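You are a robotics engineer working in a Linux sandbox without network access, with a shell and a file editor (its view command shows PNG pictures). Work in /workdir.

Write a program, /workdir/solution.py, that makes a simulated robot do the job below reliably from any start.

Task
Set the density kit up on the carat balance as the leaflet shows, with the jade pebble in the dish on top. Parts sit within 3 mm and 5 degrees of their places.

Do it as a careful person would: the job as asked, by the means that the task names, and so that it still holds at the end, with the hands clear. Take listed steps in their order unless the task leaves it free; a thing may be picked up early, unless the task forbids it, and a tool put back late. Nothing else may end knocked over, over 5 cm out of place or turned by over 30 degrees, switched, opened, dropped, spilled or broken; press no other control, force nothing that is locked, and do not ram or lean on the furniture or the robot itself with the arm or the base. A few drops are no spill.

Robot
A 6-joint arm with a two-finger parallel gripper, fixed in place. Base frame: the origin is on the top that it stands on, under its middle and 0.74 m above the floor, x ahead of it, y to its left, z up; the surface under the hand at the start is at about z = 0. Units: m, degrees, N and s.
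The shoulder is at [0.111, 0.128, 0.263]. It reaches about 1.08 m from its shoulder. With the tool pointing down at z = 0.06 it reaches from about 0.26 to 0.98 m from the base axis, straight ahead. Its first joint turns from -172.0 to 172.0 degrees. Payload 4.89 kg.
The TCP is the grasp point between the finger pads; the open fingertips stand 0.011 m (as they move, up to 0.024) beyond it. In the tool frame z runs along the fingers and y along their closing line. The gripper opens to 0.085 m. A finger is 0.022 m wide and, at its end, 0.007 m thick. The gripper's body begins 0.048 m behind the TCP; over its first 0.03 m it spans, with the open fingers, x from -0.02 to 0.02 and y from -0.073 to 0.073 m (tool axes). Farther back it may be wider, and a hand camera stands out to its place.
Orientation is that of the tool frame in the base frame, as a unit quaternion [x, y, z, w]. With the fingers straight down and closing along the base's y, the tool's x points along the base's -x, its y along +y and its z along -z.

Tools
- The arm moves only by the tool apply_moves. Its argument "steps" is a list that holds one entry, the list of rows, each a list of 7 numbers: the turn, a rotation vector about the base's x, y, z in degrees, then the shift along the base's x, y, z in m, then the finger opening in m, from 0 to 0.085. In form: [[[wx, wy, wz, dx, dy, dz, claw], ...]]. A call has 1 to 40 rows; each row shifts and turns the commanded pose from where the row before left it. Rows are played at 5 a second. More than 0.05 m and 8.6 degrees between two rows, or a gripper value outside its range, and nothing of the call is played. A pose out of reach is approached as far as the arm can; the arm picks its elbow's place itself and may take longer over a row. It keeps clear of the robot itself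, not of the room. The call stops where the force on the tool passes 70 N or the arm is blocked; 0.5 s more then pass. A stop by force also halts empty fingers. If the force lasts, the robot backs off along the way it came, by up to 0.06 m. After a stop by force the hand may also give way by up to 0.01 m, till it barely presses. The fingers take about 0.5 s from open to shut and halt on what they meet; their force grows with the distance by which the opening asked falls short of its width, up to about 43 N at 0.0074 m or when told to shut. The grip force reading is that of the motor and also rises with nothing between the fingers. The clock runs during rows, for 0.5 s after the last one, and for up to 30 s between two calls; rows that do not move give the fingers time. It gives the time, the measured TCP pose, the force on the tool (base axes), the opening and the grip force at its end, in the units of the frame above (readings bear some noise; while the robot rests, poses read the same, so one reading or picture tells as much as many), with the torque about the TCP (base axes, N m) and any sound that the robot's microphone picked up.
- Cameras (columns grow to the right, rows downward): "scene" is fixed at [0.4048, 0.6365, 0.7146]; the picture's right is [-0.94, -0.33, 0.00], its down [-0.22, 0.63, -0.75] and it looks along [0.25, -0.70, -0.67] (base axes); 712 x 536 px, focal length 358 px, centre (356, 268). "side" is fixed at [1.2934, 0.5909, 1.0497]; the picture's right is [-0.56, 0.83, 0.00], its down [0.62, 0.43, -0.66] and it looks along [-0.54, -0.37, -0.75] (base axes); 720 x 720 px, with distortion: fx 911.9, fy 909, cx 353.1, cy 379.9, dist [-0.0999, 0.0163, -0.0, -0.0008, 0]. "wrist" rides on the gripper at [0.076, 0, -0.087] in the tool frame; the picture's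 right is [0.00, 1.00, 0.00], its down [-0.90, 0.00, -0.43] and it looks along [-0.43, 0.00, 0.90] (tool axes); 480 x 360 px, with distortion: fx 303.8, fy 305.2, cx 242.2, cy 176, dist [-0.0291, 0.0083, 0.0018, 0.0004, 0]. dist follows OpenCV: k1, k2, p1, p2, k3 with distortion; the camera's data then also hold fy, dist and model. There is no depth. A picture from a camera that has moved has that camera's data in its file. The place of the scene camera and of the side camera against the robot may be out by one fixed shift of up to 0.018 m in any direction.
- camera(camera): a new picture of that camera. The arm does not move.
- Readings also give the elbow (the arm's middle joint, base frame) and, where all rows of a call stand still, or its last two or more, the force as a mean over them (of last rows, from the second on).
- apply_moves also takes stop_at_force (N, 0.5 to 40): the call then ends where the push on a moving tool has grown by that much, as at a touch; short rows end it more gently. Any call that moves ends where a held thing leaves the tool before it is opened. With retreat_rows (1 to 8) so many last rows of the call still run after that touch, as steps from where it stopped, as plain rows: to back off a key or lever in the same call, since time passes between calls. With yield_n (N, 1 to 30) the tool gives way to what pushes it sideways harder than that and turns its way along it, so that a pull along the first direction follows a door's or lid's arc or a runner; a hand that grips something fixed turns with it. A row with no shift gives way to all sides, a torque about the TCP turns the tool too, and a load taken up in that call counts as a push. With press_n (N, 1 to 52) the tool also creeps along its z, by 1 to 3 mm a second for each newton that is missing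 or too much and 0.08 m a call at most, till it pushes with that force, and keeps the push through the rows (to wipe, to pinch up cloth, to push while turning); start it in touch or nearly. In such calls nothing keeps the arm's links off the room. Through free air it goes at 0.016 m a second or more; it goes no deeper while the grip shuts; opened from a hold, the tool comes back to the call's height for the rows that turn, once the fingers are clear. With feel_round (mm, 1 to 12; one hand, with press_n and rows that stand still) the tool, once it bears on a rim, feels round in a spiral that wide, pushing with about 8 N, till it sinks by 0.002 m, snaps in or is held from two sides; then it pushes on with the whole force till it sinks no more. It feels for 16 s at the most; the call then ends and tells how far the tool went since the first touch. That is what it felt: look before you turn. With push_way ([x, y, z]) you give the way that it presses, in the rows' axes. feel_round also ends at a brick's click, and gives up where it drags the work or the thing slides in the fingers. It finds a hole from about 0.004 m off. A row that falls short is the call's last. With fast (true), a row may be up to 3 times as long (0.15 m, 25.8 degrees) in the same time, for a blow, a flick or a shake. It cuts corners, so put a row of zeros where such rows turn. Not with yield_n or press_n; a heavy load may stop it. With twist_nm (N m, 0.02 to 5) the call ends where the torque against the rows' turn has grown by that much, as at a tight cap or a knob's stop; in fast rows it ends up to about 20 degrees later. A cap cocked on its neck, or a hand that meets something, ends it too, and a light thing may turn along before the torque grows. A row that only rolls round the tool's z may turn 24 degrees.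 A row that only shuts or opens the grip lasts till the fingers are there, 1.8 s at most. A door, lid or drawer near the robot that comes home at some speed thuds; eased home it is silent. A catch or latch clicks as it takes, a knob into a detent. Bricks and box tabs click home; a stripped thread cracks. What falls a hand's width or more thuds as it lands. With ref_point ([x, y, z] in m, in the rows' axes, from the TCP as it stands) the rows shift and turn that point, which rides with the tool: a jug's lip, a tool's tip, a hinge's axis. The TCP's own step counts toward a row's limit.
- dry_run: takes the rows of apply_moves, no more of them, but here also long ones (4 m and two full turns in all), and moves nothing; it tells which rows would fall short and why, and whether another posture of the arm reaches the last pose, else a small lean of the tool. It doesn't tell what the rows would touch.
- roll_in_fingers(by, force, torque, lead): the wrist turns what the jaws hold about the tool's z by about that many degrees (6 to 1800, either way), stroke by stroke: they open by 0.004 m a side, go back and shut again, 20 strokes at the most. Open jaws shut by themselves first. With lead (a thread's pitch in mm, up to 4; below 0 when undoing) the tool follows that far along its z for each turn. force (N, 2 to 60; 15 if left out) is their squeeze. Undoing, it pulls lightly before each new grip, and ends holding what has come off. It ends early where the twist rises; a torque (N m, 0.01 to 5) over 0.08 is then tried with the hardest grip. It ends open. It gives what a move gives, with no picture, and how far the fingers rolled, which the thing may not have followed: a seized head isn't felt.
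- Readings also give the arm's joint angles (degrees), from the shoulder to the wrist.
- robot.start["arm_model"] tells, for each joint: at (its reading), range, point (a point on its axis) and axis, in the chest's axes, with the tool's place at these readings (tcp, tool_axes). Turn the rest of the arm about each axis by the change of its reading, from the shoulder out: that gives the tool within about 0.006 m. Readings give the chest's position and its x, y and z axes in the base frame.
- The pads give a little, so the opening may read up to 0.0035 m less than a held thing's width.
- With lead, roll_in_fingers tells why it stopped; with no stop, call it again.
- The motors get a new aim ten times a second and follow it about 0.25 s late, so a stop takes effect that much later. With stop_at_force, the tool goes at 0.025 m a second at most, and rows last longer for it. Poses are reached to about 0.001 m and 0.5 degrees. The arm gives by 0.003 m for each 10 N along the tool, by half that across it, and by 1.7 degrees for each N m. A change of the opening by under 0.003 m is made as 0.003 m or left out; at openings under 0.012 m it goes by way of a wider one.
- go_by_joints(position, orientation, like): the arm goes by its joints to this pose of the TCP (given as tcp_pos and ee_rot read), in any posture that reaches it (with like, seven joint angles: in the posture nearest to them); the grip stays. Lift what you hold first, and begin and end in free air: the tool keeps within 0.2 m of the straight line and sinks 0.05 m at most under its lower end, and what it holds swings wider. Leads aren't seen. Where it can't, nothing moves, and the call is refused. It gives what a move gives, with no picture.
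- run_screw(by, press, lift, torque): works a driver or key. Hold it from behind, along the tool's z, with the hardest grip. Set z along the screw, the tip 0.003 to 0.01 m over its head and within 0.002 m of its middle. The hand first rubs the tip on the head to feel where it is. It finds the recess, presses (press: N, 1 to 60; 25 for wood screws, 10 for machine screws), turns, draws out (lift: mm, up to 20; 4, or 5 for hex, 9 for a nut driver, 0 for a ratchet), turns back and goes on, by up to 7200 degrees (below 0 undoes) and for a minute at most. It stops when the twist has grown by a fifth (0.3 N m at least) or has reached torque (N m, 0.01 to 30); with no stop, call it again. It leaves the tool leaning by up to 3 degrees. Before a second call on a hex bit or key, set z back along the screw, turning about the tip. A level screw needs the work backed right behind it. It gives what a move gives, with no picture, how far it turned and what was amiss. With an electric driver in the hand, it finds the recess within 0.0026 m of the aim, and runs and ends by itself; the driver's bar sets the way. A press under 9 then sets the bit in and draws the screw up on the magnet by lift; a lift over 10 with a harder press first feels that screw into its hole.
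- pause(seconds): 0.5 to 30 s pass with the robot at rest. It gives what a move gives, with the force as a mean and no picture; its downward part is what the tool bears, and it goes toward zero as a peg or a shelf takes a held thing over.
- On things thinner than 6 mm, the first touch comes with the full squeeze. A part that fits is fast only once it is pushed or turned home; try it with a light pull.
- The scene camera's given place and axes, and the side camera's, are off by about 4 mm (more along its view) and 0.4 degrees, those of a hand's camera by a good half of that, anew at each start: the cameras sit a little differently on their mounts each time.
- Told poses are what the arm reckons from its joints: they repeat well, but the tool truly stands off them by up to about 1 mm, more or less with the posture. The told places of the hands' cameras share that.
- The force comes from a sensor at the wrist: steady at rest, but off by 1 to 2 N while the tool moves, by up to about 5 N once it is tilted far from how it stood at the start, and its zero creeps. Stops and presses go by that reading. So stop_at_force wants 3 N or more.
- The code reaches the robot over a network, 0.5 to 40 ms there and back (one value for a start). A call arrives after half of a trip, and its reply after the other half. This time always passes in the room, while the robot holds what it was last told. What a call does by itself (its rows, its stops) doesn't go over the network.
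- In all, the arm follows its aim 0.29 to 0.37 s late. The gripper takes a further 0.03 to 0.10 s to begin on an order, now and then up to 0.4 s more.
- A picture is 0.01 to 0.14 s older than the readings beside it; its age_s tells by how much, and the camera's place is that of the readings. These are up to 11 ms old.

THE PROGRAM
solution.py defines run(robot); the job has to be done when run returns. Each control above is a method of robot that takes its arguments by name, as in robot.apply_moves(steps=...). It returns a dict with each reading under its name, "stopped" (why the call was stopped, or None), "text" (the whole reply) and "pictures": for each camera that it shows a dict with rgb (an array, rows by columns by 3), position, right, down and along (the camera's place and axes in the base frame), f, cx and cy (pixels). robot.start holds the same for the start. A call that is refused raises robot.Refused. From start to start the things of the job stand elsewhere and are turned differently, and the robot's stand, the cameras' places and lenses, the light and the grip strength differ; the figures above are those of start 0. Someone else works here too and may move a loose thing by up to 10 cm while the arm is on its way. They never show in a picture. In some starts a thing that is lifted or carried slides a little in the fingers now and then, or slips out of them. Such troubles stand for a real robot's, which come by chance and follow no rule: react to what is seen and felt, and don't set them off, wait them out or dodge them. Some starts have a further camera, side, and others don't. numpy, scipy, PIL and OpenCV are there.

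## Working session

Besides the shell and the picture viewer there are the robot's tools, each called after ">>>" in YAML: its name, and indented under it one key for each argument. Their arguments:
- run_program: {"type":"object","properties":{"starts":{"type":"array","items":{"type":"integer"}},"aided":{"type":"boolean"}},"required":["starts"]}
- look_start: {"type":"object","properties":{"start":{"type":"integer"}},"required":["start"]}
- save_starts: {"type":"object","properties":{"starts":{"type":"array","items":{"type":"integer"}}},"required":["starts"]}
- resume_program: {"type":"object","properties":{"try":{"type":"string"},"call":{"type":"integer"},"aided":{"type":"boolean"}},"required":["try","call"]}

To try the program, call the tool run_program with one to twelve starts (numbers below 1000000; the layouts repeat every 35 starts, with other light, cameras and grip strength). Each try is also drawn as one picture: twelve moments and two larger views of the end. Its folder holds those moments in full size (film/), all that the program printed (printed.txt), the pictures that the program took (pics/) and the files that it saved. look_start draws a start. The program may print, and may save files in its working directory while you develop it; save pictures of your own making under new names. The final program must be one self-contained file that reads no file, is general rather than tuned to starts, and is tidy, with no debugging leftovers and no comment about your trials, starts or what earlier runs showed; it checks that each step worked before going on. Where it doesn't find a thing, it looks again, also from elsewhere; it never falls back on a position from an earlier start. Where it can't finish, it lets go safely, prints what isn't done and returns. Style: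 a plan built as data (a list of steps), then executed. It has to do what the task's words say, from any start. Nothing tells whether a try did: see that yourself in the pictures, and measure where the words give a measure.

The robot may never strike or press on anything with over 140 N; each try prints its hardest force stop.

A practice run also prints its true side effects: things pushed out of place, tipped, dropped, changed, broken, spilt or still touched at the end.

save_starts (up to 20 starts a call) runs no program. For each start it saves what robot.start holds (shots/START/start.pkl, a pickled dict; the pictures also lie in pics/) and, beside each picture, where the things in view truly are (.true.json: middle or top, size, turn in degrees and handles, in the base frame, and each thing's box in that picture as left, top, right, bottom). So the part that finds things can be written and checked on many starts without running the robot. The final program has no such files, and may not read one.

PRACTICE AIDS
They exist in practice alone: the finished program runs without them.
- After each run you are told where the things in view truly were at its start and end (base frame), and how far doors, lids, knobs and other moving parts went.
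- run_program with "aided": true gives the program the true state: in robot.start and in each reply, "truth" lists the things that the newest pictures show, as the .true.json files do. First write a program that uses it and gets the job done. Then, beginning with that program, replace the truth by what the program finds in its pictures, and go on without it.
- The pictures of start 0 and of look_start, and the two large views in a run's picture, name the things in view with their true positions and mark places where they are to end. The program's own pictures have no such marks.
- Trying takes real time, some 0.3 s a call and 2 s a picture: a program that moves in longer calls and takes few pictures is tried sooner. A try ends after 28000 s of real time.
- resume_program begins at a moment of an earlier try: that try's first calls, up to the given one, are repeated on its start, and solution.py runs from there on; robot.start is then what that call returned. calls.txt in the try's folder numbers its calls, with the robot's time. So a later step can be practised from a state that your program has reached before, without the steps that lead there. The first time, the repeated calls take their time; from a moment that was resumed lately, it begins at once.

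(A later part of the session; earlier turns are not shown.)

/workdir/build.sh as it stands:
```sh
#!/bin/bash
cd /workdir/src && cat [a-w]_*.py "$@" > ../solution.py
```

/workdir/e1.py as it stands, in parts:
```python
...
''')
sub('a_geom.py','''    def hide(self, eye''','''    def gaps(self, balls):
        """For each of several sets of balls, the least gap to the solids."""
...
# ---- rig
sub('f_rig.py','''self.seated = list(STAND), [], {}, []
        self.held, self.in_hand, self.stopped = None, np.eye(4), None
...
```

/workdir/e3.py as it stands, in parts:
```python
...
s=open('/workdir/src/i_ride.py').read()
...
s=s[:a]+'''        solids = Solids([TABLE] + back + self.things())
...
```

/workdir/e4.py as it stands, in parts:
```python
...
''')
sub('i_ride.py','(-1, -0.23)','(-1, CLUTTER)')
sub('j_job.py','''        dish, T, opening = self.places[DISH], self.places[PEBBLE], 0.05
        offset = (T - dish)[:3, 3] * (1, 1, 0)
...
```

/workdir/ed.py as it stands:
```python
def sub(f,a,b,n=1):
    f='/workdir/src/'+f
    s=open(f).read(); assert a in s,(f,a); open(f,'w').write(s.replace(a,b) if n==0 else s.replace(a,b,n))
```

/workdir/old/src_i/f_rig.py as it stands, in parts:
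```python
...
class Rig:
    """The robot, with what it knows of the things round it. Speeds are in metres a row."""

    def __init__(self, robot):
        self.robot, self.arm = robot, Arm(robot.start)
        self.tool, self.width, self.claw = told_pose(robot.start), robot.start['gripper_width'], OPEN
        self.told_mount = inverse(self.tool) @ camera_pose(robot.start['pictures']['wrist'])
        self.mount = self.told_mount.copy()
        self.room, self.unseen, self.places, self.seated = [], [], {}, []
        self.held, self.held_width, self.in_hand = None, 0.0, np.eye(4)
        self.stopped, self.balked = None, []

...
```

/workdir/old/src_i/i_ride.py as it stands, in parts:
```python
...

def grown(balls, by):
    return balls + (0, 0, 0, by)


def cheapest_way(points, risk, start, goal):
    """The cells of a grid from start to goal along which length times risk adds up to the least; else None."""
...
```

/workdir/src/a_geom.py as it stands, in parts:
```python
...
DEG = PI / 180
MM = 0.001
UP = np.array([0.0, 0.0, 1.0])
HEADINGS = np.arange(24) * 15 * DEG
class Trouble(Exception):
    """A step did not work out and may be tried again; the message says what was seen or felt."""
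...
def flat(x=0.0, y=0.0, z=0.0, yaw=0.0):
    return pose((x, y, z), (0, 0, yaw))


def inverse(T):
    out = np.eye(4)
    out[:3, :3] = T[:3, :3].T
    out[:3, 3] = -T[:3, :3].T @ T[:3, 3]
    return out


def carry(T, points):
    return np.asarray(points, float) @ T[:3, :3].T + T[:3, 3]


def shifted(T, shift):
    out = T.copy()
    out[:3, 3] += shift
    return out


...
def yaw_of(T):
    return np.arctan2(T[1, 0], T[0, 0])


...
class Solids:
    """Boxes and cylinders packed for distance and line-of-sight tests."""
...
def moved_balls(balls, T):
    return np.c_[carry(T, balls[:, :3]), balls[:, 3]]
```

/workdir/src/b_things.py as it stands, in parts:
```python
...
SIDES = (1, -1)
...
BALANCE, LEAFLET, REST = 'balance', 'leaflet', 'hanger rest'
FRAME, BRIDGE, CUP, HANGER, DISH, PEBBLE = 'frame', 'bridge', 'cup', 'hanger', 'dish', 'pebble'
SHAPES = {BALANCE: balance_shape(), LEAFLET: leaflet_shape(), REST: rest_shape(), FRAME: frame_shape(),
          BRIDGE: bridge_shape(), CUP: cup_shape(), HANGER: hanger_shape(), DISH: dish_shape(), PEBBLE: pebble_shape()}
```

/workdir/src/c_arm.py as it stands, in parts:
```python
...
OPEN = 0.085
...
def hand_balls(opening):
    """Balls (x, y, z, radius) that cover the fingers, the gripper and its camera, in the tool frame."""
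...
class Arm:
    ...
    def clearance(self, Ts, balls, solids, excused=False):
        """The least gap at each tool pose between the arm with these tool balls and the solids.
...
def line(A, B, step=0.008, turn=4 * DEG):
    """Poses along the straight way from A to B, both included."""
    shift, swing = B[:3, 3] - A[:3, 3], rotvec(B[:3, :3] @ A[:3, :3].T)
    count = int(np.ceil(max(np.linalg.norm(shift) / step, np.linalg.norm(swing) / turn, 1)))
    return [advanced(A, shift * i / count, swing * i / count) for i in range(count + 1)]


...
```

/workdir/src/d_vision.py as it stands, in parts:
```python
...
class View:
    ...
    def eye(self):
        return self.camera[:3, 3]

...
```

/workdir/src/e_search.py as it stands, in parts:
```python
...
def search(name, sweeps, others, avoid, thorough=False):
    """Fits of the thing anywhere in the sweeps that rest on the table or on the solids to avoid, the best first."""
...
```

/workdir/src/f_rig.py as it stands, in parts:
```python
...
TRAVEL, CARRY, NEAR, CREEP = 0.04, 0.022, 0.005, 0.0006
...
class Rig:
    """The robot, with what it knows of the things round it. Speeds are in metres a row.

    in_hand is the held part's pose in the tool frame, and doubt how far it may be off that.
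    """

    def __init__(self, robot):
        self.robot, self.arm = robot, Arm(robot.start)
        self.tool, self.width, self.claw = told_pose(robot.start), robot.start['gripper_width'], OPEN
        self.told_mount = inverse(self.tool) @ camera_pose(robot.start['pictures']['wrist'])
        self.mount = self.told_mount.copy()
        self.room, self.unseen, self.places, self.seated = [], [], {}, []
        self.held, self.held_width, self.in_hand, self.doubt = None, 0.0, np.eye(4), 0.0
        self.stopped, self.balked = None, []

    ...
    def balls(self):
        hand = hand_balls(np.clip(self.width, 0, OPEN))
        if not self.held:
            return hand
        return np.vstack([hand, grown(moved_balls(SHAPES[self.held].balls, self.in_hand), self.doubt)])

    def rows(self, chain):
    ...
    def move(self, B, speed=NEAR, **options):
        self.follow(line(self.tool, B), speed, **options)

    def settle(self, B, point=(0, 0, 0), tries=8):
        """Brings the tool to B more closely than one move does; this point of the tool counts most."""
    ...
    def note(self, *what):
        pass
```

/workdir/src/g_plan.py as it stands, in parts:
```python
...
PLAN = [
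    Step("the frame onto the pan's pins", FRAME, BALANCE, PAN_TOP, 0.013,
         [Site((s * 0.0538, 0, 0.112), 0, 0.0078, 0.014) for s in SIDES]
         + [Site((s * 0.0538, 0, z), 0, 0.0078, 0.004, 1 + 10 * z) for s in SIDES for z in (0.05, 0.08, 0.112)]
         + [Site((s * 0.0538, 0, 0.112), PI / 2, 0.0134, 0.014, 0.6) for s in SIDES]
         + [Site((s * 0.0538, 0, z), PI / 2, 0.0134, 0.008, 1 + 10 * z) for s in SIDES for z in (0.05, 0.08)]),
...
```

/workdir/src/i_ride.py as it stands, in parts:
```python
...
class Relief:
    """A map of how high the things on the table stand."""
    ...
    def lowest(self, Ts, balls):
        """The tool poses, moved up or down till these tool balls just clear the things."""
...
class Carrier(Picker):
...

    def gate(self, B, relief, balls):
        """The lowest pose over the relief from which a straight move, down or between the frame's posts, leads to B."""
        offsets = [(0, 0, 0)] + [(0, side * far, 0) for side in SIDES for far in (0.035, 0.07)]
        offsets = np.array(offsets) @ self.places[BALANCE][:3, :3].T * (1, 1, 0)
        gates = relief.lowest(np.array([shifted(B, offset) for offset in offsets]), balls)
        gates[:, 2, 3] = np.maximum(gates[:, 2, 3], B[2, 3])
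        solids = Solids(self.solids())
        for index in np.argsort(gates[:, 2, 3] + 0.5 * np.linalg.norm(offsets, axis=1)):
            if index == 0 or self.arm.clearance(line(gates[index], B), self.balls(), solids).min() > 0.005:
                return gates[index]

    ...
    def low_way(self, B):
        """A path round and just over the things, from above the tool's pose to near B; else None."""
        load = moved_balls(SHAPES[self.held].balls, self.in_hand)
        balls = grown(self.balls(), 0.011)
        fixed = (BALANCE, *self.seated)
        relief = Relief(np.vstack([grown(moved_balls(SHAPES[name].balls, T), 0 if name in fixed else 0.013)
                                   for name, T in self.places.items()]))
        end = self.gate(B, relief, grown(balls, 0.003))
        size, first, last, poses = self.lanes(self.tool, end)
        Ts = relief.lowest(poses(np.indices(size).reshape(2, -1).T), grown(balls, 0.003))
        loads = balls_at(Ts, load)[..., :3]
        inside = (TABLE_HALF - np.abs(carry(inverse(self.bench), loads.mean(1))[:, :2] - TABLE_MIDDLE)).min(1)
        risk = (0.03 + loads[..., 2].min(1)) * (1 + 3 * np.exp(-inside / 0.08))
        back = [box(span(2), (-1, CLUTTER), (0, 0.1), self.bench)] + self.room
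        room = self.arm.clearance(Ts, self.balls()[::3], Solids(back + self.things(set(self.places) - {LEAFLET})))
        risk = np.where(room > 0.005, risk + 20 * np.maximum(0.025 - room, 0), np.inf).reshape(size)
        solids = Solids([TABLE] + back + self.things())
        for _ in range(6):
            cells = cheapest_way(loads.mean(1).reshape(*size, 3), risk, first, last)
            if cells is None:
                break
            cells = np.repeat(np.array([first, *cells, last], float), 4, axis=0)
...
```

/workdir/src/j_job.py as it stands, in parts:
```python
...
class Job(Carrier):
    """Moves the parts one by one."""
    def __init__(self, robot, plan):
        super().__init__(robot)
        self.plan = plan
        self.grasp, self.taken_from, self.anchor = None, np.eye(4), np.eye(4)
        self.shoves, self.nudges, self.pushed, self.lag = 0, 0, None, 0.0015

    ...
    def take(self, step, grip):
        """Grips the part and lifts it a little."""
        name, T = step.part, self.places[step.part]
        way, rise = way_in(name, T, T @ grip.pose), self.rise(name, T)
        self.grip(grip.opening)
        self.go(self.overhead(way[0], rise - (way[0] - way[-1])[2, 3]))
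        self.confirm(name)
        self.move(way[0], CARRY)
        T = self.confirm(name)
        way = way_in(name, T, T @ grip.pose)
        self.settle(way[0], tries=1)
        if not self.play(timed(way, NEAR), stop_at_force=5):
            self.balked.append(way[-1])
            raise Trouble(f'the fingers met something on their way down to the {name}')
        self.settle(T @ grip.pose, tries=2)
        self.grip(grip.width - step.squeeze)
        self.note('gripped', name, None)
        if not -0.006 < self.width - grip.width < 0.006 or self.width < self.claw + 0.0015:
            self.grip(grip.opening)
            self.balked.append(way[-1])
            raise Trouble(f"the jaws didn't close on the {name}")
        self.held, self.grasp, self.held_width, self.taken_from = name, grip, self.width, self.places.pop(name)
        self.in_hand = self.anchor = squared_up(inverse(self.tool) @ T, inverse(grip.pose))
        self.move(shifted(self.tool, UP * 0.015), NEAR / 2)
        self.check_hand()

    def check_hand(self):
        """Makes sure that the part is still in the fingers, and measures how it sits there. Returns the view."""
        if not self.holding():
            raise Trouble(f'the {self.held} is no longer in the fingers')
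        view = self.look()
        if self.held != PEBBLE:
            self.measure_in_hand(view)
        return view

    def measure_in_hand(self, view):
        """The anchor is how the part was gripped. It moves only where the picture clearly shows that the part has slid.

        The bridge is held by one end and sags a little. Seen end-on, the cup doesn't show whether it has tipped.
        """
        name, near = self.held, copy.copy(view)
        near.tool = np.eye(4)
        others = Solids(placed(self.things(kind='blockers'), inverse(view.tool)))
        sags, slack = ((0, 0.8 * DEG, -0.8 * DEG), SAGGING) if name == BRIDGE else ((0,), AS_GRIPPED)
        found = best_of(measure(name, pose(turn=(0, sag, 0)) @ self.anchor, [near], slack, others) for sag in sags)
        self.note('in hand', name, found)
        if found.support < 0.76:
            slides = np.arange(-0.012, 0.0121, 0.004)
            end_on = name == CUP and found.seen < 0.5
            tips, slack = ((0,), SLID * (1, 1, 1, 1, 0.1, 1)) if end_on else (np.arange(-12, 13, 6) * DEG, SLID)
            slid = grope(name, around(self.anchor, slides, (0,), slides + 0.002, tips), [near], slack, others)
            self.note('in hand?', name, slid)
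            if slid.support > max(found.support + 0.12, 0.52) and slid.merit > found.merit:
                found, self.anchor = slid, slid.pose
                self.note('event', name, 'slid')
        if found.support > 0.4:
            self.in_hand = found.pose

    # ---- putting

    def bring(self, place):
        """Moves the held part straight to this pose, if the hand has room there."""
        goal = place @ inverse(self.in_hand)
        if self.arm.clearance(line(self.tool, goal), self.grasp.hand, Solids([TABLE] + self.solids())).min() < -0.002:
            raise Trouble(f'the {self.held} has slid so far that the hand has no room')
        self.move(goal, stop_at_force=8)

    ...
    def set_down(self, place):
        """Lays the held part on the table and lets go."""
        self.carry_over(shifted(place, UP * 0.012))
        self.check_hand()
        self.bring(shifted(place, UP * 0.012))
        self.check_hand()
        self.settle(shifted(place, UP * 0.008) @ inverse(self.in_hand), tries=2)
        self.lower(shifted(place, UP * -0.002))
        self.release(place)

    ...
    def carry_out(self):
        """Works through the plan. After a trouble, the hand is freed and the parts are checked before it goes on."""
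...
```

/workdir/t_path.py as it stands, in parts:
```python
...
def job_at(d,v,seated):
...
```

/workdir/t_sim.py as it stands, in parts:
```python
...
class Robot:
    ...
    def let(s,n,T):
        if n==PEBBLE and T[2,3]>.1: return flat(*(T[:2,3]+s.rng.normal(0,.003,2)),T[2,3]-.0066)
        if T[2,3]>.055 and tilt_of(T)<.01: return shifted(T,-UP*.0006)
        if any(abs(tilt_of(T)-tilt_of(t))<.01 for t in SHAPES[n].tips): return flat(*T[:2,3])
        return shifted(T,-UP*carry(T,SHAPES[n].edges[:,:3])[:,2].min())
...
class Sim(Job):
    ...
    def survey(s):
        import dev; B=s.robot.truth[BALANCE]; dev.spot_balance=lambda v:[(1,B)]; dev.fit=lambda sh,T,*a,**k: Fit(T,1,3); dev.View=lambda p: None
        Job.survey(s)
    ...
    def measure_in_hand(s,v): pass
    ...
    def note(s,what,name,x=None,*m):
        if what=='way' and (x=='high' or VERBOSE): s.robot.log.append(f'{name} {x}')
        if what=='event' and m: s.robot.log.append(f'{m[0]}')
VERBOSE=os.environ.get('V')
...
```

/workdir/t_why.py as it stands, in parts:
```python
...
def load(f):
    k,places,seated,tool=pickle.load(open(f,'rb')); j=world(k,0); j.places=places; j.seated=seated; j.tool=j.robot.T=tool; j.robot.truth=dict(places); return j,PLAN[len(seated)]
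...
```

```bash
cd /workdir && cp old/src_i/*.py src/ && export OMP_NUM_THREADS=1 && (time V=1 python t_sim.py 0 1 > s0.txt) 2>&1 | grep real; tail -3 src/a_geom.py; grep -n "def moved_balls" src/*.py
cat > e6.py <<'EOF'
from ed import sub
sub('f_rig.py','''        self.held, self.held_width, self.in_hand = None, 0.0, np.eye(4)
''','''        self.held, self.held_width, self.in_hand, self.doubt = None, 0.0, np.eye(4), 0.0
''')
sub('f_rig.py','''    """The robot, with what it knows of the things round it. Speeds are in metres a row."""
''','''    """The robot, with what it knows of the things round it. Speeds are in metres a row.

    in_hand is the held part's pose in the tool frame, and doubt how far it may be off that.
    """
''')
sub('f_rig.py','''        hand = hand_balls(np.clip(self.width, 0, OPEN))
        return np.vstack([hand, moved_balls(SHAPES[self.held].balls, self.in_hand)]) if self.held else hand
''','''        hand = hand_balls(np.clip(self.width, 0, OPEN))
        if not self.held:
            return hand
        return np.vstack([hand, grown(moved_balls(SHAPES[self.held].balls, self.in_hand), self.doubt)])
''')
sub('i_ride.py','''def grown(balls, by):
    return balls + (0, 0, 0, by)


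''','')
sub('a_geom.py','''    return np.c_[carry(T, balls[:, :3]), balls[:, 3]]
''','''    return np.c_[carry(T, balls[:, :3]), balls[:, 3]]


def grown(balls, by):
    return balls + (0, 0, 0, by)
''')
sub('j_job.py','''        self.grasp, self.taken_from, self.anchor = None, np.eye(4), np.eye(4)
''','''        self.grasp, self.taken_from, self.anchor, self.support = None, np.eye(4), np.eye(4), 0.0
''')
sub('j_job.py','''        self.move(shifted(self.tool, UP * 0.015), NEAR / 2)
        self.check_hand()
''','''        self.doubt = self.support = 0.0
        self.move(shifted(self.tool, UP * 0.015), NEAR / 2)
        self.check_hand()
        self.come_clear()
''')
sub('j_job.py','''        if self.held != PEBBLE:
            self.measure_in_hand(view)''','''        if self.held != PEBBLE and not self.doubt:
            self.measure_in_hand(view)''')
sub('j_job.py','''        if found.support > 0.4:
            self.in_hand = found.pose
''','''        if found.support > 0.4:
            self.in_hand, self.support = found.pose, found.support
        elif found.support < self.support - 0.2:
            self.doubt = 0.03
            raise Trouble(f'the {name} has shifted far in the fingers')
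''')
sub('j_job.py','''        self.bring(shifted(place, UP * 0.012))
        self.check_hand()
        self.settle(shifted(place, UP * 0.008) @ inverse(self.in_hand), tries=2)
''','''        self.bring(shifted(place, UP * (0.012 + self.doubt)))
        self.check_hand()
        self.settle(shifted(place, UP * (0.008 + self.doubt)) @ inverse(self.in_hand), tries=2)
''')
sub('i_ride.py','''    def gate(self, B, relief, balls):''','''    def relief(self):
        """The things, with room round the loose ones, and over the seated ones for the load to slide down a little."""
        balls = {name: moved_balls(SHAPES[name].balls, T) for name, T in self.places.items()}
        seated = [balls.pop(name) + (0, 0, 0.018, 0) for name in self.seated]
        return Relief(np.vstack([balls.pop(BALANCE), *seated, *(grown(loose, 0.013) for loose in balls.values())]))

    def come_clear(self):
        """Draws the held part out sideways if something is in the way of lifting it."""
        balls, solids = self.balls(), Solids(self.solids())
        rise = UP * self.rise(self.held, self.tool @ self.in_hand)

        def gap(shift):
            out = shifted(self.tool, shift)
            way = line(self.tool, out)[1:] + line(out, shifted(out, rise))
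            return self.arm.clearance(way, balls, solids, excused=True).min()

        straight = gap(0 * UP)
        self.note('lift gap', self.held, round(straight, 4))
        if straight < 0:
            shifts = [carry(flat(yaw=heading), (far, 0, 0)) for heading in HEADINGS for far in (0.025, 0.05, 0.08)]
            shift = max(shifts, key=lambda shift: min(gap(shift), 0.01) - 0.05 * np.linalg.norm(shift))
            if gap(shift) > straight + MM:
                self.note('event', self.held, f'drawn clear {shift.round(3)} {straight:.4f} {gap(shift):.4f}')
                self.move(shifted(self.tool, shift), stop_at_force=6)

    def gate(self, B, relief, balls):''')
sub('i_ride.py','''        balls = grown(self.balls(), 0.011)
        fixed = (BALANCE, *self.seated)
        relief = Relief(np.vstack([grown(moved_balls(SHAPES[name].balls, T), 0 if name in fixed else 0.013)
                                   for name, T in self.places.items()]))
''','''        balls, relief = grown(self.balls(), 0.011), self.relief()
''')
sub('i_ride.py','''        risk = (0.03 + loads[..., 2].min(1)) * (1 + 3 * np.exp(-inside / 0.08))
''','''        fall = loads[..., 2].min(1)
        risk = (0.03 + fall + 12 * fall ** 2) * (1 + 3 * np.exp(-inside / 0.08))
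''')
EOF
python e6.py && sed -i "s/        if what=='event' and m: s.robot.log.append(f'{m\[0\]}')/        if what=='event' and m: s.robot.log.append(f'{m[0]}')\n        if what=='event' and 'drawn' in str(x): s.robot.log.append(f'{name} {x}')/" t_sim.py && (time V=1 python t_sim.py 0 1 > s1.txt) 2>&1 | grep real
cat > t_cmp.py <<'EOF'
import re,sys,numpy as np
for f in sys.argv[1:]:
    L=open(f).read().splitlines()
    n=np.array([[int(x) for x in re.search(r'gap (-?\d+).* rows (\d+) carry (\d+) >.1:(\d+) >.18:(\d+)',l).groups()] for l in L])
    t=' '.join(L)
    over={p:sum(max(eval(x))>150 for x in re.findall(p+r' low (\[[^]]*\])',t)) for p in ('bridge','cup')}
    print(f,'ok',sum(' ok ' in l for l in L),'/',len(L),'min gap',n[:,0].min(),'mean rows,carry,>.1,>.18',n[:,1:].mean(0).round(1),'over posts',over,'high',re.findall(r'(\w+) high',t),'drawn',re.findall(r'\w+ drawn clear [^;]*',t))
EOF
python t_cmp.py s0.txt s1.txt
```

```text
Still running in the background as job /tmp/bash_jobs.1000/8ae6f7c2dfb4 (pid 15400).
```

```bash
cd /workdir; J=/tmp/bash_jobs.1000/8ae6f7c2dfb4; ls $J; cat $J/stdout $J/stderr; cat $J/rc 2>/dev/null; wc -l s0.txt s1.txt; pgrep -af t_sim
```

```text
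pid
stderr
stdout
waiter
real	11m27.815s

def moved_balls(balls, T):
    return np.c_[carry(T, balls[:, :3]), balls[:, 3]]
src/a_geom.py:195:def moved_balls(balls, T):
   35 s0.txt
   29 s1.txt
   64 total
```

```bash
cd /workdir && J=/tmp/bash_jobs.1000/8ae6f7c2dfb4; for i in $(seq 110); do [ -f $J/rc ] && break; sleep 5; done; cat $J/stdout $J/stderr | tail -5
```

```text
    return np.c_[carry(T, balls[:, :3]), balls[:, 3]]
src/a_geom.py:195:def moved_balls(balls, T):
real	2m44.806s
s0.txt ok 34 / 35 min gap -8 mean rows,carry,>.1,>.18 [1839.5  143.4   54.3   18.1] over posts {'bridge': 11, 'cup': 0} high ['hanger'] drawn []
s1.txt ok 35 / 35 min gap 2 mean rows,carry,>.1,>.18 [1819.9  163.5   64.4   25.7] over posts {'bridge': 7, 'cup': 1} high ['hanger'] drawn []
```

```bash
cd /workdir && grep -v " ok " s0.txt | cut -c1-600; echo; awk '{print $1,$2,$3,$4,$5,$6}' s0.txt | sort -k4 -n | head -4; awk '{print $1,$2,$3,$4,$5,$6}' s1.txt | sort -k4 -n | head -4; echo; for k in 0 3 21 30; do grep "^$k " s0.txt | cut -c1-700; grep "^$k " s1.txt | cut -c1-700; done; python - <<'EOF'
import re
for l in open('/workdir/s1.txt'):
    for p in ('bridge','cup'):
        for x in re.findall(p+r' low (\[[^]]*\])',l):
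            if max(eval(x))>150: print(l.split()[0],p,x)
EOF
```

```text
21 FAIL there is no room to grip the pebble gap -8 examine rows 3092 carry 152 >.1:59 >.18:20 0.4s  frame low [16, 16, 16, 58, 73, 83, 90, 97, 99]; bridge low [16, 16, 16, 16, 73, 116, 201, 221, 93]; cup low [16, 16, 16, 16, 16, 16, 16, 59, 73, 103, 109, 117, 118]; hanger low [16, 16, 16, 16, 61, 95, 174, 174, 177]; dish low [24, 43, 47, 54, 73, 142, 205, 227, 235]; pebble low [16, 16, 16, 16, 16, 55, 130, 206, 235, 242, 244]

21 FAIL there is no room
0 ok gap 2 put pebble
1 ok gap 2 put pebble
10 ok gap 2 put pebble
0 ok gap 2 put pebble
1 ok gap 2 put pebble
10 ok gap 2 put pebble
11 ok gap 2 put pebble

0 ok gap 2 put pebble rows 1772 carry 139 >.1:47 >.18:15 0.4s  frame low [16, 56, 73, 90, 90, 97, 100]; bridge low [16, 16, 69, 73, 73, 83, 92, 93]; cup low [16, 16, 16, 16, 16, 57, 73, 104, 109, 112, 119]; hanger low [16, 16, 47, 47, 47, 73, 104, 174, 175, 177]; dish low [16, 28, 97, 168, 210, 233, 235]; pebble low [85, 34, 16, 16, 31, 127, 206, 235, 242, 244]
0 ok gap 2 put pebble rows 1779 carry 156 >.1:61 >.18:24 0.4s  frame low [16, 56, 73, 90, 90, 97, 100]; bridge low [16, 46, 66, 73, 77, 105, 107, 108]; cup low [16, 16, 16, 16, 16, 69, 73, 108, 127, 127, 130]; hanger low [16, 16, 16, 16, 54, 69, 91, 172, 192, 195]; dish low [16, 23, 74, 163, 228, 245, 247]; pebble low [85, 82, 16, 16, 16, 36, 124, 174, 233, 257, 260]
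3 ok gap 2 put pebble rows 1767 carry 127 >.1:48 >.18:15 0.4s  frame low [35, 62, 75, 78, 91, 98, 101]; bridge low [16, 16, 56, 74, 74, 84, 93, 94]; cup low [17, 16, 16, 16, 16, 16, 16, 70, 75, 122, 113, 120]; hanger low [48, 48, 74, 74, 154, 175, 178]; dish low [37, 76, 156, 211, 234, 237]; pebble low [16, 16, 16, 84, 163, 237, 245, 248]
3 ok gap 2 put pebble rows 1787 carry 148 >.1:62 >.18:24 0.3s  frame low [17, 16, 16, 23, 74, 78, 99, 101]; bridge low [16, 16, 56, 74, 74, 102, 108, 109]; cup low [17, 16, 16, 16, 16, 16, 37, 75, 110, 128, 130, 133]; hanger low [48, 44, 16, 74, 166, 193, 196]; dish low [37, 94, 174, 229, 245, 248]; pebble low [16, 16, 34, 111, 187, 255, 259, 261]
21 FAIL there is no room to grip the pebble gap -8 examine rows 3092 carry 152 >.1:59 >.18:20 0.4s  frame low [16, 16, 16, 58, 73, 83, 90, 97, 99]; bridge low [16, 16, 16, 16, 73, 116, 201, 221, 93]; cup low [16, 16, 16, 16, 16, 16, 16, 59, 73, 103, 109, 117, 118]; hanger low [16, 16, 16, 16, 61, 95, 174, 174, 177]; dish low [24, 43, 47, 54, 73, 142, 205, 227, 235]; pebble low [16, 16, 16, 16, 16, 55, 130, 206, 235, 242, 244]
21 ok gap 2 put pebble rows 1827 carry 168 >.1:74 >.18:31 0.4s  frame low [16, 16, 16, 58, 73, 83, 90, 97, 99]; bridge low [16, 16, 16, 16, 73, 134, 219, 239, 108]; cup low [16, 16, 16, 16, 16, 16, 16, 59, 73, 121, 127, 128, 130]; hanger low [16, 16, 16, 16, 50, 113, 192, 192, 195]; dish low [24, 43, 47, 54, 73, 127, 211, 243, 246]; pebble low [16, 16, 16, 16, 16, 27, 103, 187, 239, 257, 260]
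30 ok gap 2 put pebble rows 1834 carry 147 >.1:53 >.18:17 0.5s  frame low [16, 16, 69, 73, 90, 90, 98, 100]; bridge low [16, 16, 16, 59, 64, 73, 84, 90, 93]; cup low [16, 16, 16, 16, 16, 16, 60, 73, 90, 109, 117, 119]; hanger low [120, 113, 72, 34, 54, 80, 169, 174, 177]; dish low [16, 16, 99, 178, 221, 227, 235]; pebble low [16, 16, 16, 16, 47, 122, 191, 239, 244, 247]
30 ok gap 2 put pebble rows 1724 carry 175 >.1:66 >.18:24 0.4s  frame low [16, 16, 69, 73, 90, 90, 98, 100]; bridge low [16, 16, 17, 49, 73, 73, 102, 105, 108]; cup low [16, 16, 16, 16, 16, 16, 60, 73, 108, 127, 129, 130]; hanger low [120, 112, 41, 20, 54, 75, 172, 192, 195]; dish low [16, 16, 30, 30, 79, 135, 186, 236, 245, 247]; pebble low [16, 16, 16, 16, 31, 33, 51, 133, 207, 257, 259, 260]
6 bridge [16, 54, 55, 117, 201, 220, 108]
8 bridge [16, 16, 16, 16, 16, 35, 103, 178, 215, 215, 210, 106]
9 bridge [16, 16, 16, 16, 16, 16, 19, 88, 157, 217, 217, 217, 92]
12 bridge [16, 16, 20, 115, 197, 217, 217, 109]
19 cup [16, 16, 16, 16, 16, 22, 73, 122, 153, 138, 131]
21 bridge [16, 16, 16, 16, 73, 134, 219, 239, 108]
31 bridge [16, 16, 16, 16, 78, 156, 215, 215, 205, 106]
34 bridge [16, 16, 16, 16, 72, 133, 216, 216, 216, 107]
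```

```bash
cd /workdir && cat > t_br.py <<'EOF'
import sys
ks=[int(a) for a in sys.argv[1:]]
exec(open('t_sim.py').read().split("if __name__")[0])
class Done(Exception): pass
class S2(Sim):
    def low_way(s,B):
        p=Job.low_way(s,B)
        if s.held==BRIDGE:
            I=inverse(s.bench); print('layout',s.k,'leaflet',(carry(I,s.places[LEAFLET][:3,3])*1000).round(),'end tool',(carry(I,B[:3,3])*1000).round(),'cam side',(I@B)[:3,0].round(1))
            print('  ',' '.join(f"({(I@T)[0,3]*1000:.0f},{(I@T)[1,3]*1000:.0f},{T[2,3]*1000:.0f};{yaw_of(I@T)/DEG:.0f})" for T in p[::-6][::-1]))
            raise Done
        return p
for k in ks:
    r=Robot(k,0,1); r.pending=None; r.doing='survey'; j=r.job=S2(r,PLAN); j.k=k
    try: j.survey(); j.carry_out()
    except Done: pass
EOF
OMP_NUM_THREADS=1 python t_br.py 6 8 9 12 21 31 34
```

```text
layout 6 leaflet [  76. -167.    1.] end tool [ -0.  35. 123.] cam side [0. 1. 0.]
   (168,144,51;147) (147,142,63;142) (116,146,89;131) (91,137,108;119) (68,126,151;108) (45,114,214;97) (20,99,260;90) (2,74,242;90) (-0,70,143;90)
layout 8 leaflet [ -62. -158.    2.] end tool [ -0.  35. 123.] cam side [ 0.  1. -0.]
   (357,-89,51;93) (335,-85,51;93) (301,-87,51;93) (266,-89,51;93) (237,-78,51;92) (215,-51,51;92) (188,-36,69;91) (162,-18,118;91) (144,18,179;91) (119,39,229;90) (86,40,249;90) (48,31,249;90) (19,42,249;90) (2,66,233;90) (-0,70,141;90)
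layout 9 leaflet [ -65. -159.    1.] end tool [ -0.  37. 123.] cam side [ 0.   1.  -0.3]
   (412,153,50;137) (397,127,50;137) (374,103,50;133) (346,96,50;128) (318,89,50;124) (291,81,50;120) (263,74,50;116) (236,66,50;111) (208,58,53;107) (181,50,105;103) (153,42,157;98) (126,33,208;94) (96,35,252;90) (63,35,252;90) (30,37,252;90) (3,38,252;90) (-0,37,126;90)
layout 12 leaflet [ 111. -170.    2.] end tool [ -0.  35. 123.] cam side [ 0.  1. -0.]
   (225,142,51;67) (217,125,51;67) (196,88,51;71) (175,51,104;76) (150,23,170;80) (114,25,232;84) (75,36,252;88) (36,54,252;90) (4,68,251;90) (-0,70,143;90)
layout 21 leaflet [  79. -167.    2.] end tool [ -0.  35. 123.] cam side [ 0.  1. -0.]
   (294,182,51;48) (287,165,51;48) (265,133,51;53) (235,119,51;60) (202,107,51;65) (169,97,84;72) (128,104,107;78) (84,118,168;84) (47,113,237;90) (19,99,273;90) (2,74,265;90) (-0,70,142;90)
layout 31 leaflet [ -96. -190.    2.] end tool [ -0.  35. 123.] cam side [0. 1. 0.]
   (285,179,51;62) (281,171,51;62) (265,136,51;65) (245,98,51;69) (221,71,51;73) (190,59,94;76) (159,47,152;81) (128,35,210;84) (92,34,249;88) (57,35,249;90) (19,48,249;90) (1,67,231;90) (-0,70,141;90)
layout 34 leaflet [ -74. -169.    1.] end tool [ -0.  35. 123.] cam side [-0.  1.  0.]
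   (227,125,51;-148) (222,123,51;-148) (197,119,51;-158) (169,117,51;-174) (144,115,51;170) (127,99,107;153) (109,92,121;138) (99,69,195;121) (85,57,251;105) (65,54,251;90) (34,55,251;90) (4,68,251;90) (-0,70,142;90)
```

```bash
cd /workdir && python - <<'EOF'
from ed import sub
sub('i_ride.py','''        """The lowest pose over the relief from which a straight move, down or between the frame's posts, leads to B."""
        offsets = [(0, 0, 0)] + [(0, side * far, 0) for side in SIDES for far in (0.035, 0.07)]
        offsets = np.array(offsets) @ self.places[BALANCE][:3, :3].T * (1, 1, 0)
        gates = relief.lowest(np.array([shifted(B, offset) for offset in offsets]), balls)
        gates[:, 2, 3] = np.maximum(gates[:, 2, 3], B[2, 3])
        solids = Solids(self.solids())
        for index in np.argsort(gates[:, 2, 3] + 0.5 * np.linalg.norm(offsets, axis=1)):
''','''        """A low pose with room round it from which a straight move, down or between the frame's posts, leads to B."""
        offsets = [(0, 0, 0)] + [(0, side * far, 0) for side in SIDES for far in (0.035, 0.07, 0.1)]
        offsets = np.array(offsets) @ self.places[BALANCE][:3, :3].T * (1, 1, 0)
        gates = relief.lowest(np.array([shifted(B, offset) for offset in offsets]), balls)
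        gates[:, 2, 3] = np.maximum(gates[:, 2, 3], B[2, 3])
        nearby = np.maximum(relief.lowest(gates, grown(balls, 0.02))[:, 2, 3] - 0.02, gates[:, 2, 3])
        solids = Solids(self.solids())
        for index in np.argsort(nearby + 0.5 * np.linalg.norm(offsets, axis=1)):
''')
EOF
export OMP_NUM_THREADS=1; python t_br.py 6 9 21; (time V=1 timeout 500 python t_sim.py 0 1 > s1.txt) 2>&1 | grep real; python t_cmp.py s0.txt s1.txt; python - <<'EOF'
import re
for l in open('/workdir/s1.txt'):
    for p in ('bridge','cup'):
        for x in re.findall(p+r' low (\[[^]]*\])',l):
            if max(eval(x))>140: print(l.split()[0],p,x)
EOF
```

```text
layout 6 leaflet [  76. -167.    1.] end tool [ -0.  35. 123.] cam side [0. 1. 0.]
   (168,145,51;147) (149,144,55;142) (124,146,89;131) (100,146,100;119) (76,145,108;108) (53,142,108;97) (27,139,108;90) (3,135,123;90) (-0,135,123;90)
layout 9 leaflet [ -65. -159.    1.] end tool [ -0.  37. 123.] cam side [ 0.   1.  -0.3]
   (412,153,50;137) (392,131,50;137) (366,101,50;133) (340,76,50;128) (312,73,50;124) (285,72,50;120) (257,72,50;116) (230,71,50;111) (202,70,50;107) (175,69,50;103) (147,80,95;98) (118,102,108;94) (90,115,108;90) (59,121,108;90) (29,121,112;90) (3,134,124;90) (-0,137,124;90)
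layout 21 leaflet [  79. -167.    2.] end tool [ -0.  35. 123.] cam side [ 0.  1. -0.]
   (293,181,51;48) (274,157,51;50) (243,136,51;56) (209,131,51;63) (174,127,84;69) (136,137,107;76) (100,134,107;82) (65,128,107;89) (30,133,107;90) (3,136,123;90) (-0,135,123;90)
real	8m20.012s
s0.txt ok 34 / 35 min gap -8 mean rows,carry,>.1,>.18 [1839.5  143.4   54.3   18.1] over posts {'bridge': 11, 'cup': 0} high ['hanger'] drawn []
s1.txt ok 14 / 14 min gap 2 mean rows,carry,>.1,>.18 [1858.6  183.9   67.    23.8] over posts {'bridge': 0, 'cup': 1} high [] drawn []
8 cup [16, 16, 16, 16, 16, 26, 91, 151, 161, 127, 123]
```

```bash
cd /workdir && pkill -f t_sim.py; cat > t_one.py <<'EOF'
import sys
k=int(sys.argv[1])
exec(open('t_sim.py').read().split("if __name__")[0])
class S2(Sim):
    def note(s,what,name,x=None,*m):
        if what!='reply': print(round(time.time()-t0),what,name,x if isinstance(x,(str,float)) else '',*m,flush=True)
    def release(s,T):
        n=s.held; Sim.release(s,T); print('released',n,(carry(inverse(s.bench),s.robot.truth[n][:3,3])*1000).round(1),flush=True)
t0=time.time()
r=Robot(k,0,1); r.pending=None; r.doing='survey'; j=r.job=S2(r,PLAN)
j.survey(); j.carry_out(); print('ok')
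EOF
OMP_NUM_THREADS=1 timeout 60 python t_one.py 14 | tail -30
```

```text
4 aligned cup 
4 lowered cup 
released cup [-0.  0. 93.]
6 event hanger  regrasp 0
6 gripped hanger 
6 lift gap hanger 0.0273
7 way hanger high
released hanger [-210.  -120.    -0.4]
7 chosen hanger  
7 gripped hanger 
7 lift gap hanger 0.0728
7 way hanger low [16, 16, 26, 73, 93, 173, 192, 195]
8 aligned hanger 
8 lowered hanger 
released hanger [ -0.    0.  108.6]
8 chosen dish  
8 gripped dish 
8 lift gap dish 0.0585
9 way dish low [16, 16, 16, 30, 30, 30, 62, 115, 145, 212, 244, 247]
9 aligned dish 
9 lowered dish 
released dish [ -0.    0.  206.6]
11 chosen pebble  
11 gripped pebble 
11 lift gap pebble 0.0738
11 way pebble low [16, 16, 16, 16, 22, 25, 27, 77, 145, 212, 254, 259, 260]
11 aligned pebble 
11 lowered pebble 
released pebble [ 12.7   5.2 219.9]
12 event pebble not seated
```

```bash
cd /workdir && python - <<'EOF'
s=open('t_sim.py').read()
a="return flat(*(T[:2,3]+s.rng.normal(0,.003,2)),T[2,3]-.0066)"
assert a in s
s=s.replace(a,"m=carry(T,SHAPES[n].middle); return flat(*(m[:2]+s.rng.normal(0,.003,2).clip(-.006,.006)),m[2]-SHAPES[n].middle[2]-.0066)")
open('t_sim.py','w').write(s)
EOF
export OMP_NUM_THREADS=1; (time V=1 timeout 400 python t_sim.py 0 1 > s1.txt) 2>&1 | grep real; python t_cmp.py s1.txt
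cat > t_lift.py <<'EOF'
"""lift gap at the first in-hand view of each hold, in logged runs"""
from t_path import *
import re
for f in sorted(glob.glob('runs/0[34]*/log.pkl')):
    if int(f[5:8])<33: continue
    d=pickle.load(open(f,'rb')); prev=None
    for e in d['log']:
        if e[0]!='view': continue
        class v: pass
        v.tool=e[1]['tool']; v.places,v.held,v.in_hand,v.width=e[3:]
        if v.held and prev!=v.held:
            j=job_at(d,v,[]); out=[]
            j.note=lambda *a: out.append(a[2]); j.move=lambda *a,**k: None
            j.come_clear()
            if out[0]<0.003: print(f[5:-8],v.held,out)
        prev=v.held
EOF
timeout 170 python t_lift.py
```

```text
real	2m49.624s
s1.txt ok 35 / 35 min gap 2 mean rows,carry,>.1,>.18 [1839.2  184.1   68.1   24. ] over posts {'bridge': 0, 'cup': 1} high ['hanger'] drawn []
034_start237 pebble [np.float64(0.0005)]
034_start239 dish [np.float64(0.0016)]
038_start294 hanger [np.float64(0.0024)]
041_start301 frame [np.float64(-0.0075), 'drawn clear [ 0.006 -0.024  0.   ] -0.0075 0.0052']
```

```bash
cd /workdir && cat > src/x_doubt.py <<'EOF'


_measure, _done = Job.measure_in_hand, set()
def measure_in_hand(self, view):
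    first = self.support == 0
    _measure(self, view)
    if not first and self.held not in _done:
        _done.add(self.held)
        self.doubt = 0.03
        raise Trouble(f'PRETEND the {self.held} has shifted far')
Job.measure_in_hand = measure_in_hand
EOF
./build.sh x_debug.py x_doubt.py && python -m py_compile solution.py
```

```text
(no output)
```

>>> run_program:
  starts: [336,324,345]

```text
start 336: the program ran to its end; ended at 1055 s after 581 calls; force stops 0; side effects: none; picture: runs/042_start336/film.png
truly, at the start (base frame, m): weighing frame middle [0.825, 0.032, 0.072], turned 157.0 degrees; beaker bridge middle [0.821, 0.141, 0.018], turned -43.0 degrees; density cup middle [0.908, -0.064, 0.035], turned -31.0 degrees; basket hanger middle [0.344, 0.169, 0.053], turned -111.0 degrees; weighing dish middle [0.314, -0.189, 0.011], turned -179.0 degrees; jade pebble middle [0.23, 0.121, 0.008], turned -137.0 degrees; carat balance middle [0.55, 0.017, 0.04], turned 180.0 degrees; hanger rest middle [0.33, -0.045, 0.056], turned 180.0 degrees; leaflet middle [0.614, -0.277, 0.133], turned 171.0 degrees
truly, at the end (base frame, m): weighing frame middle [0.55, -0.015, 0.138], turned 180.0 degrees; beaker bridge middle [0.55, -0.015, 0.08], turned 0.0 degrees; density cup middle [0.55, -0.015, 0.128], turned -14.0 degrees; basket hanger middle [0.551, -0.015, 0.162], turned 180.0 degrees; weighing dish middle [0.551, -0.015, 0.218], turned -123.0 degrees; jade pebble middle [0.549, -0.014, 0.228], turned -165.0 degrees; carat balance middle [0.55, 0.017, 0.04], turned -180.0 degrees; hanger rest middle [0.33, -0.045, 0.056], turned 180.0 degrees; leaflet middle [0.614, -0.277, 0.133], turned 171.0 degrees
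PRETEND the frame has shifted far; trying again
the arm stopped on its way (stopped in row 17: the held thing left the tool; the commanded pose is now the measured one); trying again
[19|47] event frame slipped [ 0.76  -0.105  0.053]
PRETEND the bridge has shifted far; trying again
PRETEND the cup has shifted far; trying again
PRETEND the hanger has shifted far; trying again
PRETEND the dish has shifted far; trying again
The density kit is set up, with the pebble in the dish.

start 324: the program ran to its end; ended at 1024 s after 547 calls; force stops 0; side effects: none; picture: runs/042_start324/film.png
truly, at the start (base frame, m): weighing frame middle [0.785, 0.002, 0.072], turned 179.0 degrees; beaker bridge middle [0.99, 0.166, 0.018], turned 47.0 degrees; density cup middle [0.729, 0.199, 0.035], turned -19.0 degrees; basket hanger middle [0.508, 0.233, 0.053], turned 171.0 degrees; weighing dish middle [0.362, 0.128, 0.011], turned 96.0 degrees; jade pebble middle [0.275, 0.118, 0.008], turned -177.0 degrees; leaflet middle [0.466, -0.218, 0.133], turned 168.0 degrees; hanger rest middle [0.33, 0.005, 0.056], turned 180.0 degrees; sample bag middle [0.105, -0.287, 0.01], turned 174.0 degrees
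truly, at the end (base frame, m): weighing frame middle [0.55, 0.035, 0.138], turned -180.0 degrees; beaker bridge middle [0.55, 0.035, 0.08], turned 0.0 degrees; density cup middle [0.55, 0.035, 0.128], turned -46.0 degrees; basket hanger middle [0.551, 0.035, 0.162], turned -180.0 degrees; weighing dish middle [0.551, 0.035, 0.218], turned 87.0 degrees; jade pebble middle [0.55, 0.036, 0.228], turned -164.0 degrees; carat balance middle [0.55, 0.067, 0.04], turned 180.0 degrees; leaflet middle [0.466, -0.218, 0.133], turned 168.0 degrees; hanger rest middle [0.33, 0.005, 0.056], turned 180.0 degrees
PRETEND the frame has shifted far; trying again
PRETEND the bridge has shifted far; trying again
PRETEND the cup has shifted far; trying again
PRETEND the hanger has shifted far; trying again
PRETEND the dish has shifted far; trying again
The density kit is set up, with the pebble in the dish.

start 345: the program ran to its end; ended at 1093 s after 589 calls; force stops 0; side effects: none; picture: runs/042_start345/film.png
truly, at the start (base frame, m): weighing frame middle [0.632, -0.491, 0.072], turned 130.0 degrees; beaker bridge middle [0.792, -0.324, 0.018], turned -120.0 degrees; density cup middle [0.716, -0.57, 0.035], turned 98.0 degrees; basket hanger middle [0.225, -0.157, 0.043], turned -175.0 degrees; weighing dish middle [0.466, -0.099, 0.011], turned -26.0 degrees; jade pebble middle [0.422, 0.039, 0.008], turned -164.0 degrees; sample bag middle [-0.058, -0.206, 0.01], turned 129.0 degrees; leaflet middle [0.388, -0.538, 0.133], turned 137.0 degrees
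truly, at the end (base frame, m): weighing frame middle [0.484, -0.294, 0.138], turned 135.0 degrees; beaker bridge middle [0.485, -0.293, 0.08], turned 135.0 degrees; density cup middle [0.485, -0.294, 0.128], turned 87.0 degrees; basket hanger middle [0.484, -0.294, 0.162], turned 135.0 degrees; weighing dish middle [0.485, -0.294, 0.218], turned -40.0 degrees; jade pebble middle [0.484, -0.293, 0.228], turned 177.0 degrees; carat balance middle [0.507, -0.27, 0.04], turned 135.0 degrees; leaflet middle [0.388, -0.538, 0.133], turned 137.0 degrees; hanger rest middle [0.288, -0.138, 0.056], turned 147.0 degrees
PRETEND the frame has shifted far; trying again
PRETEND the bridge has shifted far; trying again
the bridge can't be seen in the same place any more; trying again
PRETEND the cup has shifted far; trying again
PRETEND the hanger has shifted far; trying again
PRETEND the dish has shifted far; trying again
The density kit is set up, with the pebble in the dish.
```

```bash
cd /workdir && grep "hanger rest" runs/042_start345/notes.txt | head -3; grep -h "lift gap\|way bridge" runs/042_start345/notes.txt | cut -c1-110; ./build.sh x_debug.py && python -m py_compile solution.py
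```

```text
[8|18] seek hanger rest s0.82 n2.2 c0.9 [ 289.1 -138.5   -0.6] y-33.2 t0.1
[17|41] lift gap frame 0.0307
[26|71] lift gap frame 0.0437
[38|107] lift gap bridge 0.062
[38|107] way bridge low [16, 16, 16, 24, 47, 73, 73, 87, 89]
[40|112] way bridge low [253, 235, 149, 73, 73, 43, 16, 19]
[61|171] lift gap bridge 0.0156
[61|171] way bridge low [59, 52, 16, 16, 57, 73, 73, 82, 89]
[73|207] lift gap cup 0.0753
[85|243] lift gap cup 0.0762
[99|282] lift gap hanger 0.0129
[111|321] lift gap hanger 0.0723
[123|355] lift gap dish 0.0352
[135|394] lift gap dish 0.0338
[147|427] lift gap pebble 0.0762
```

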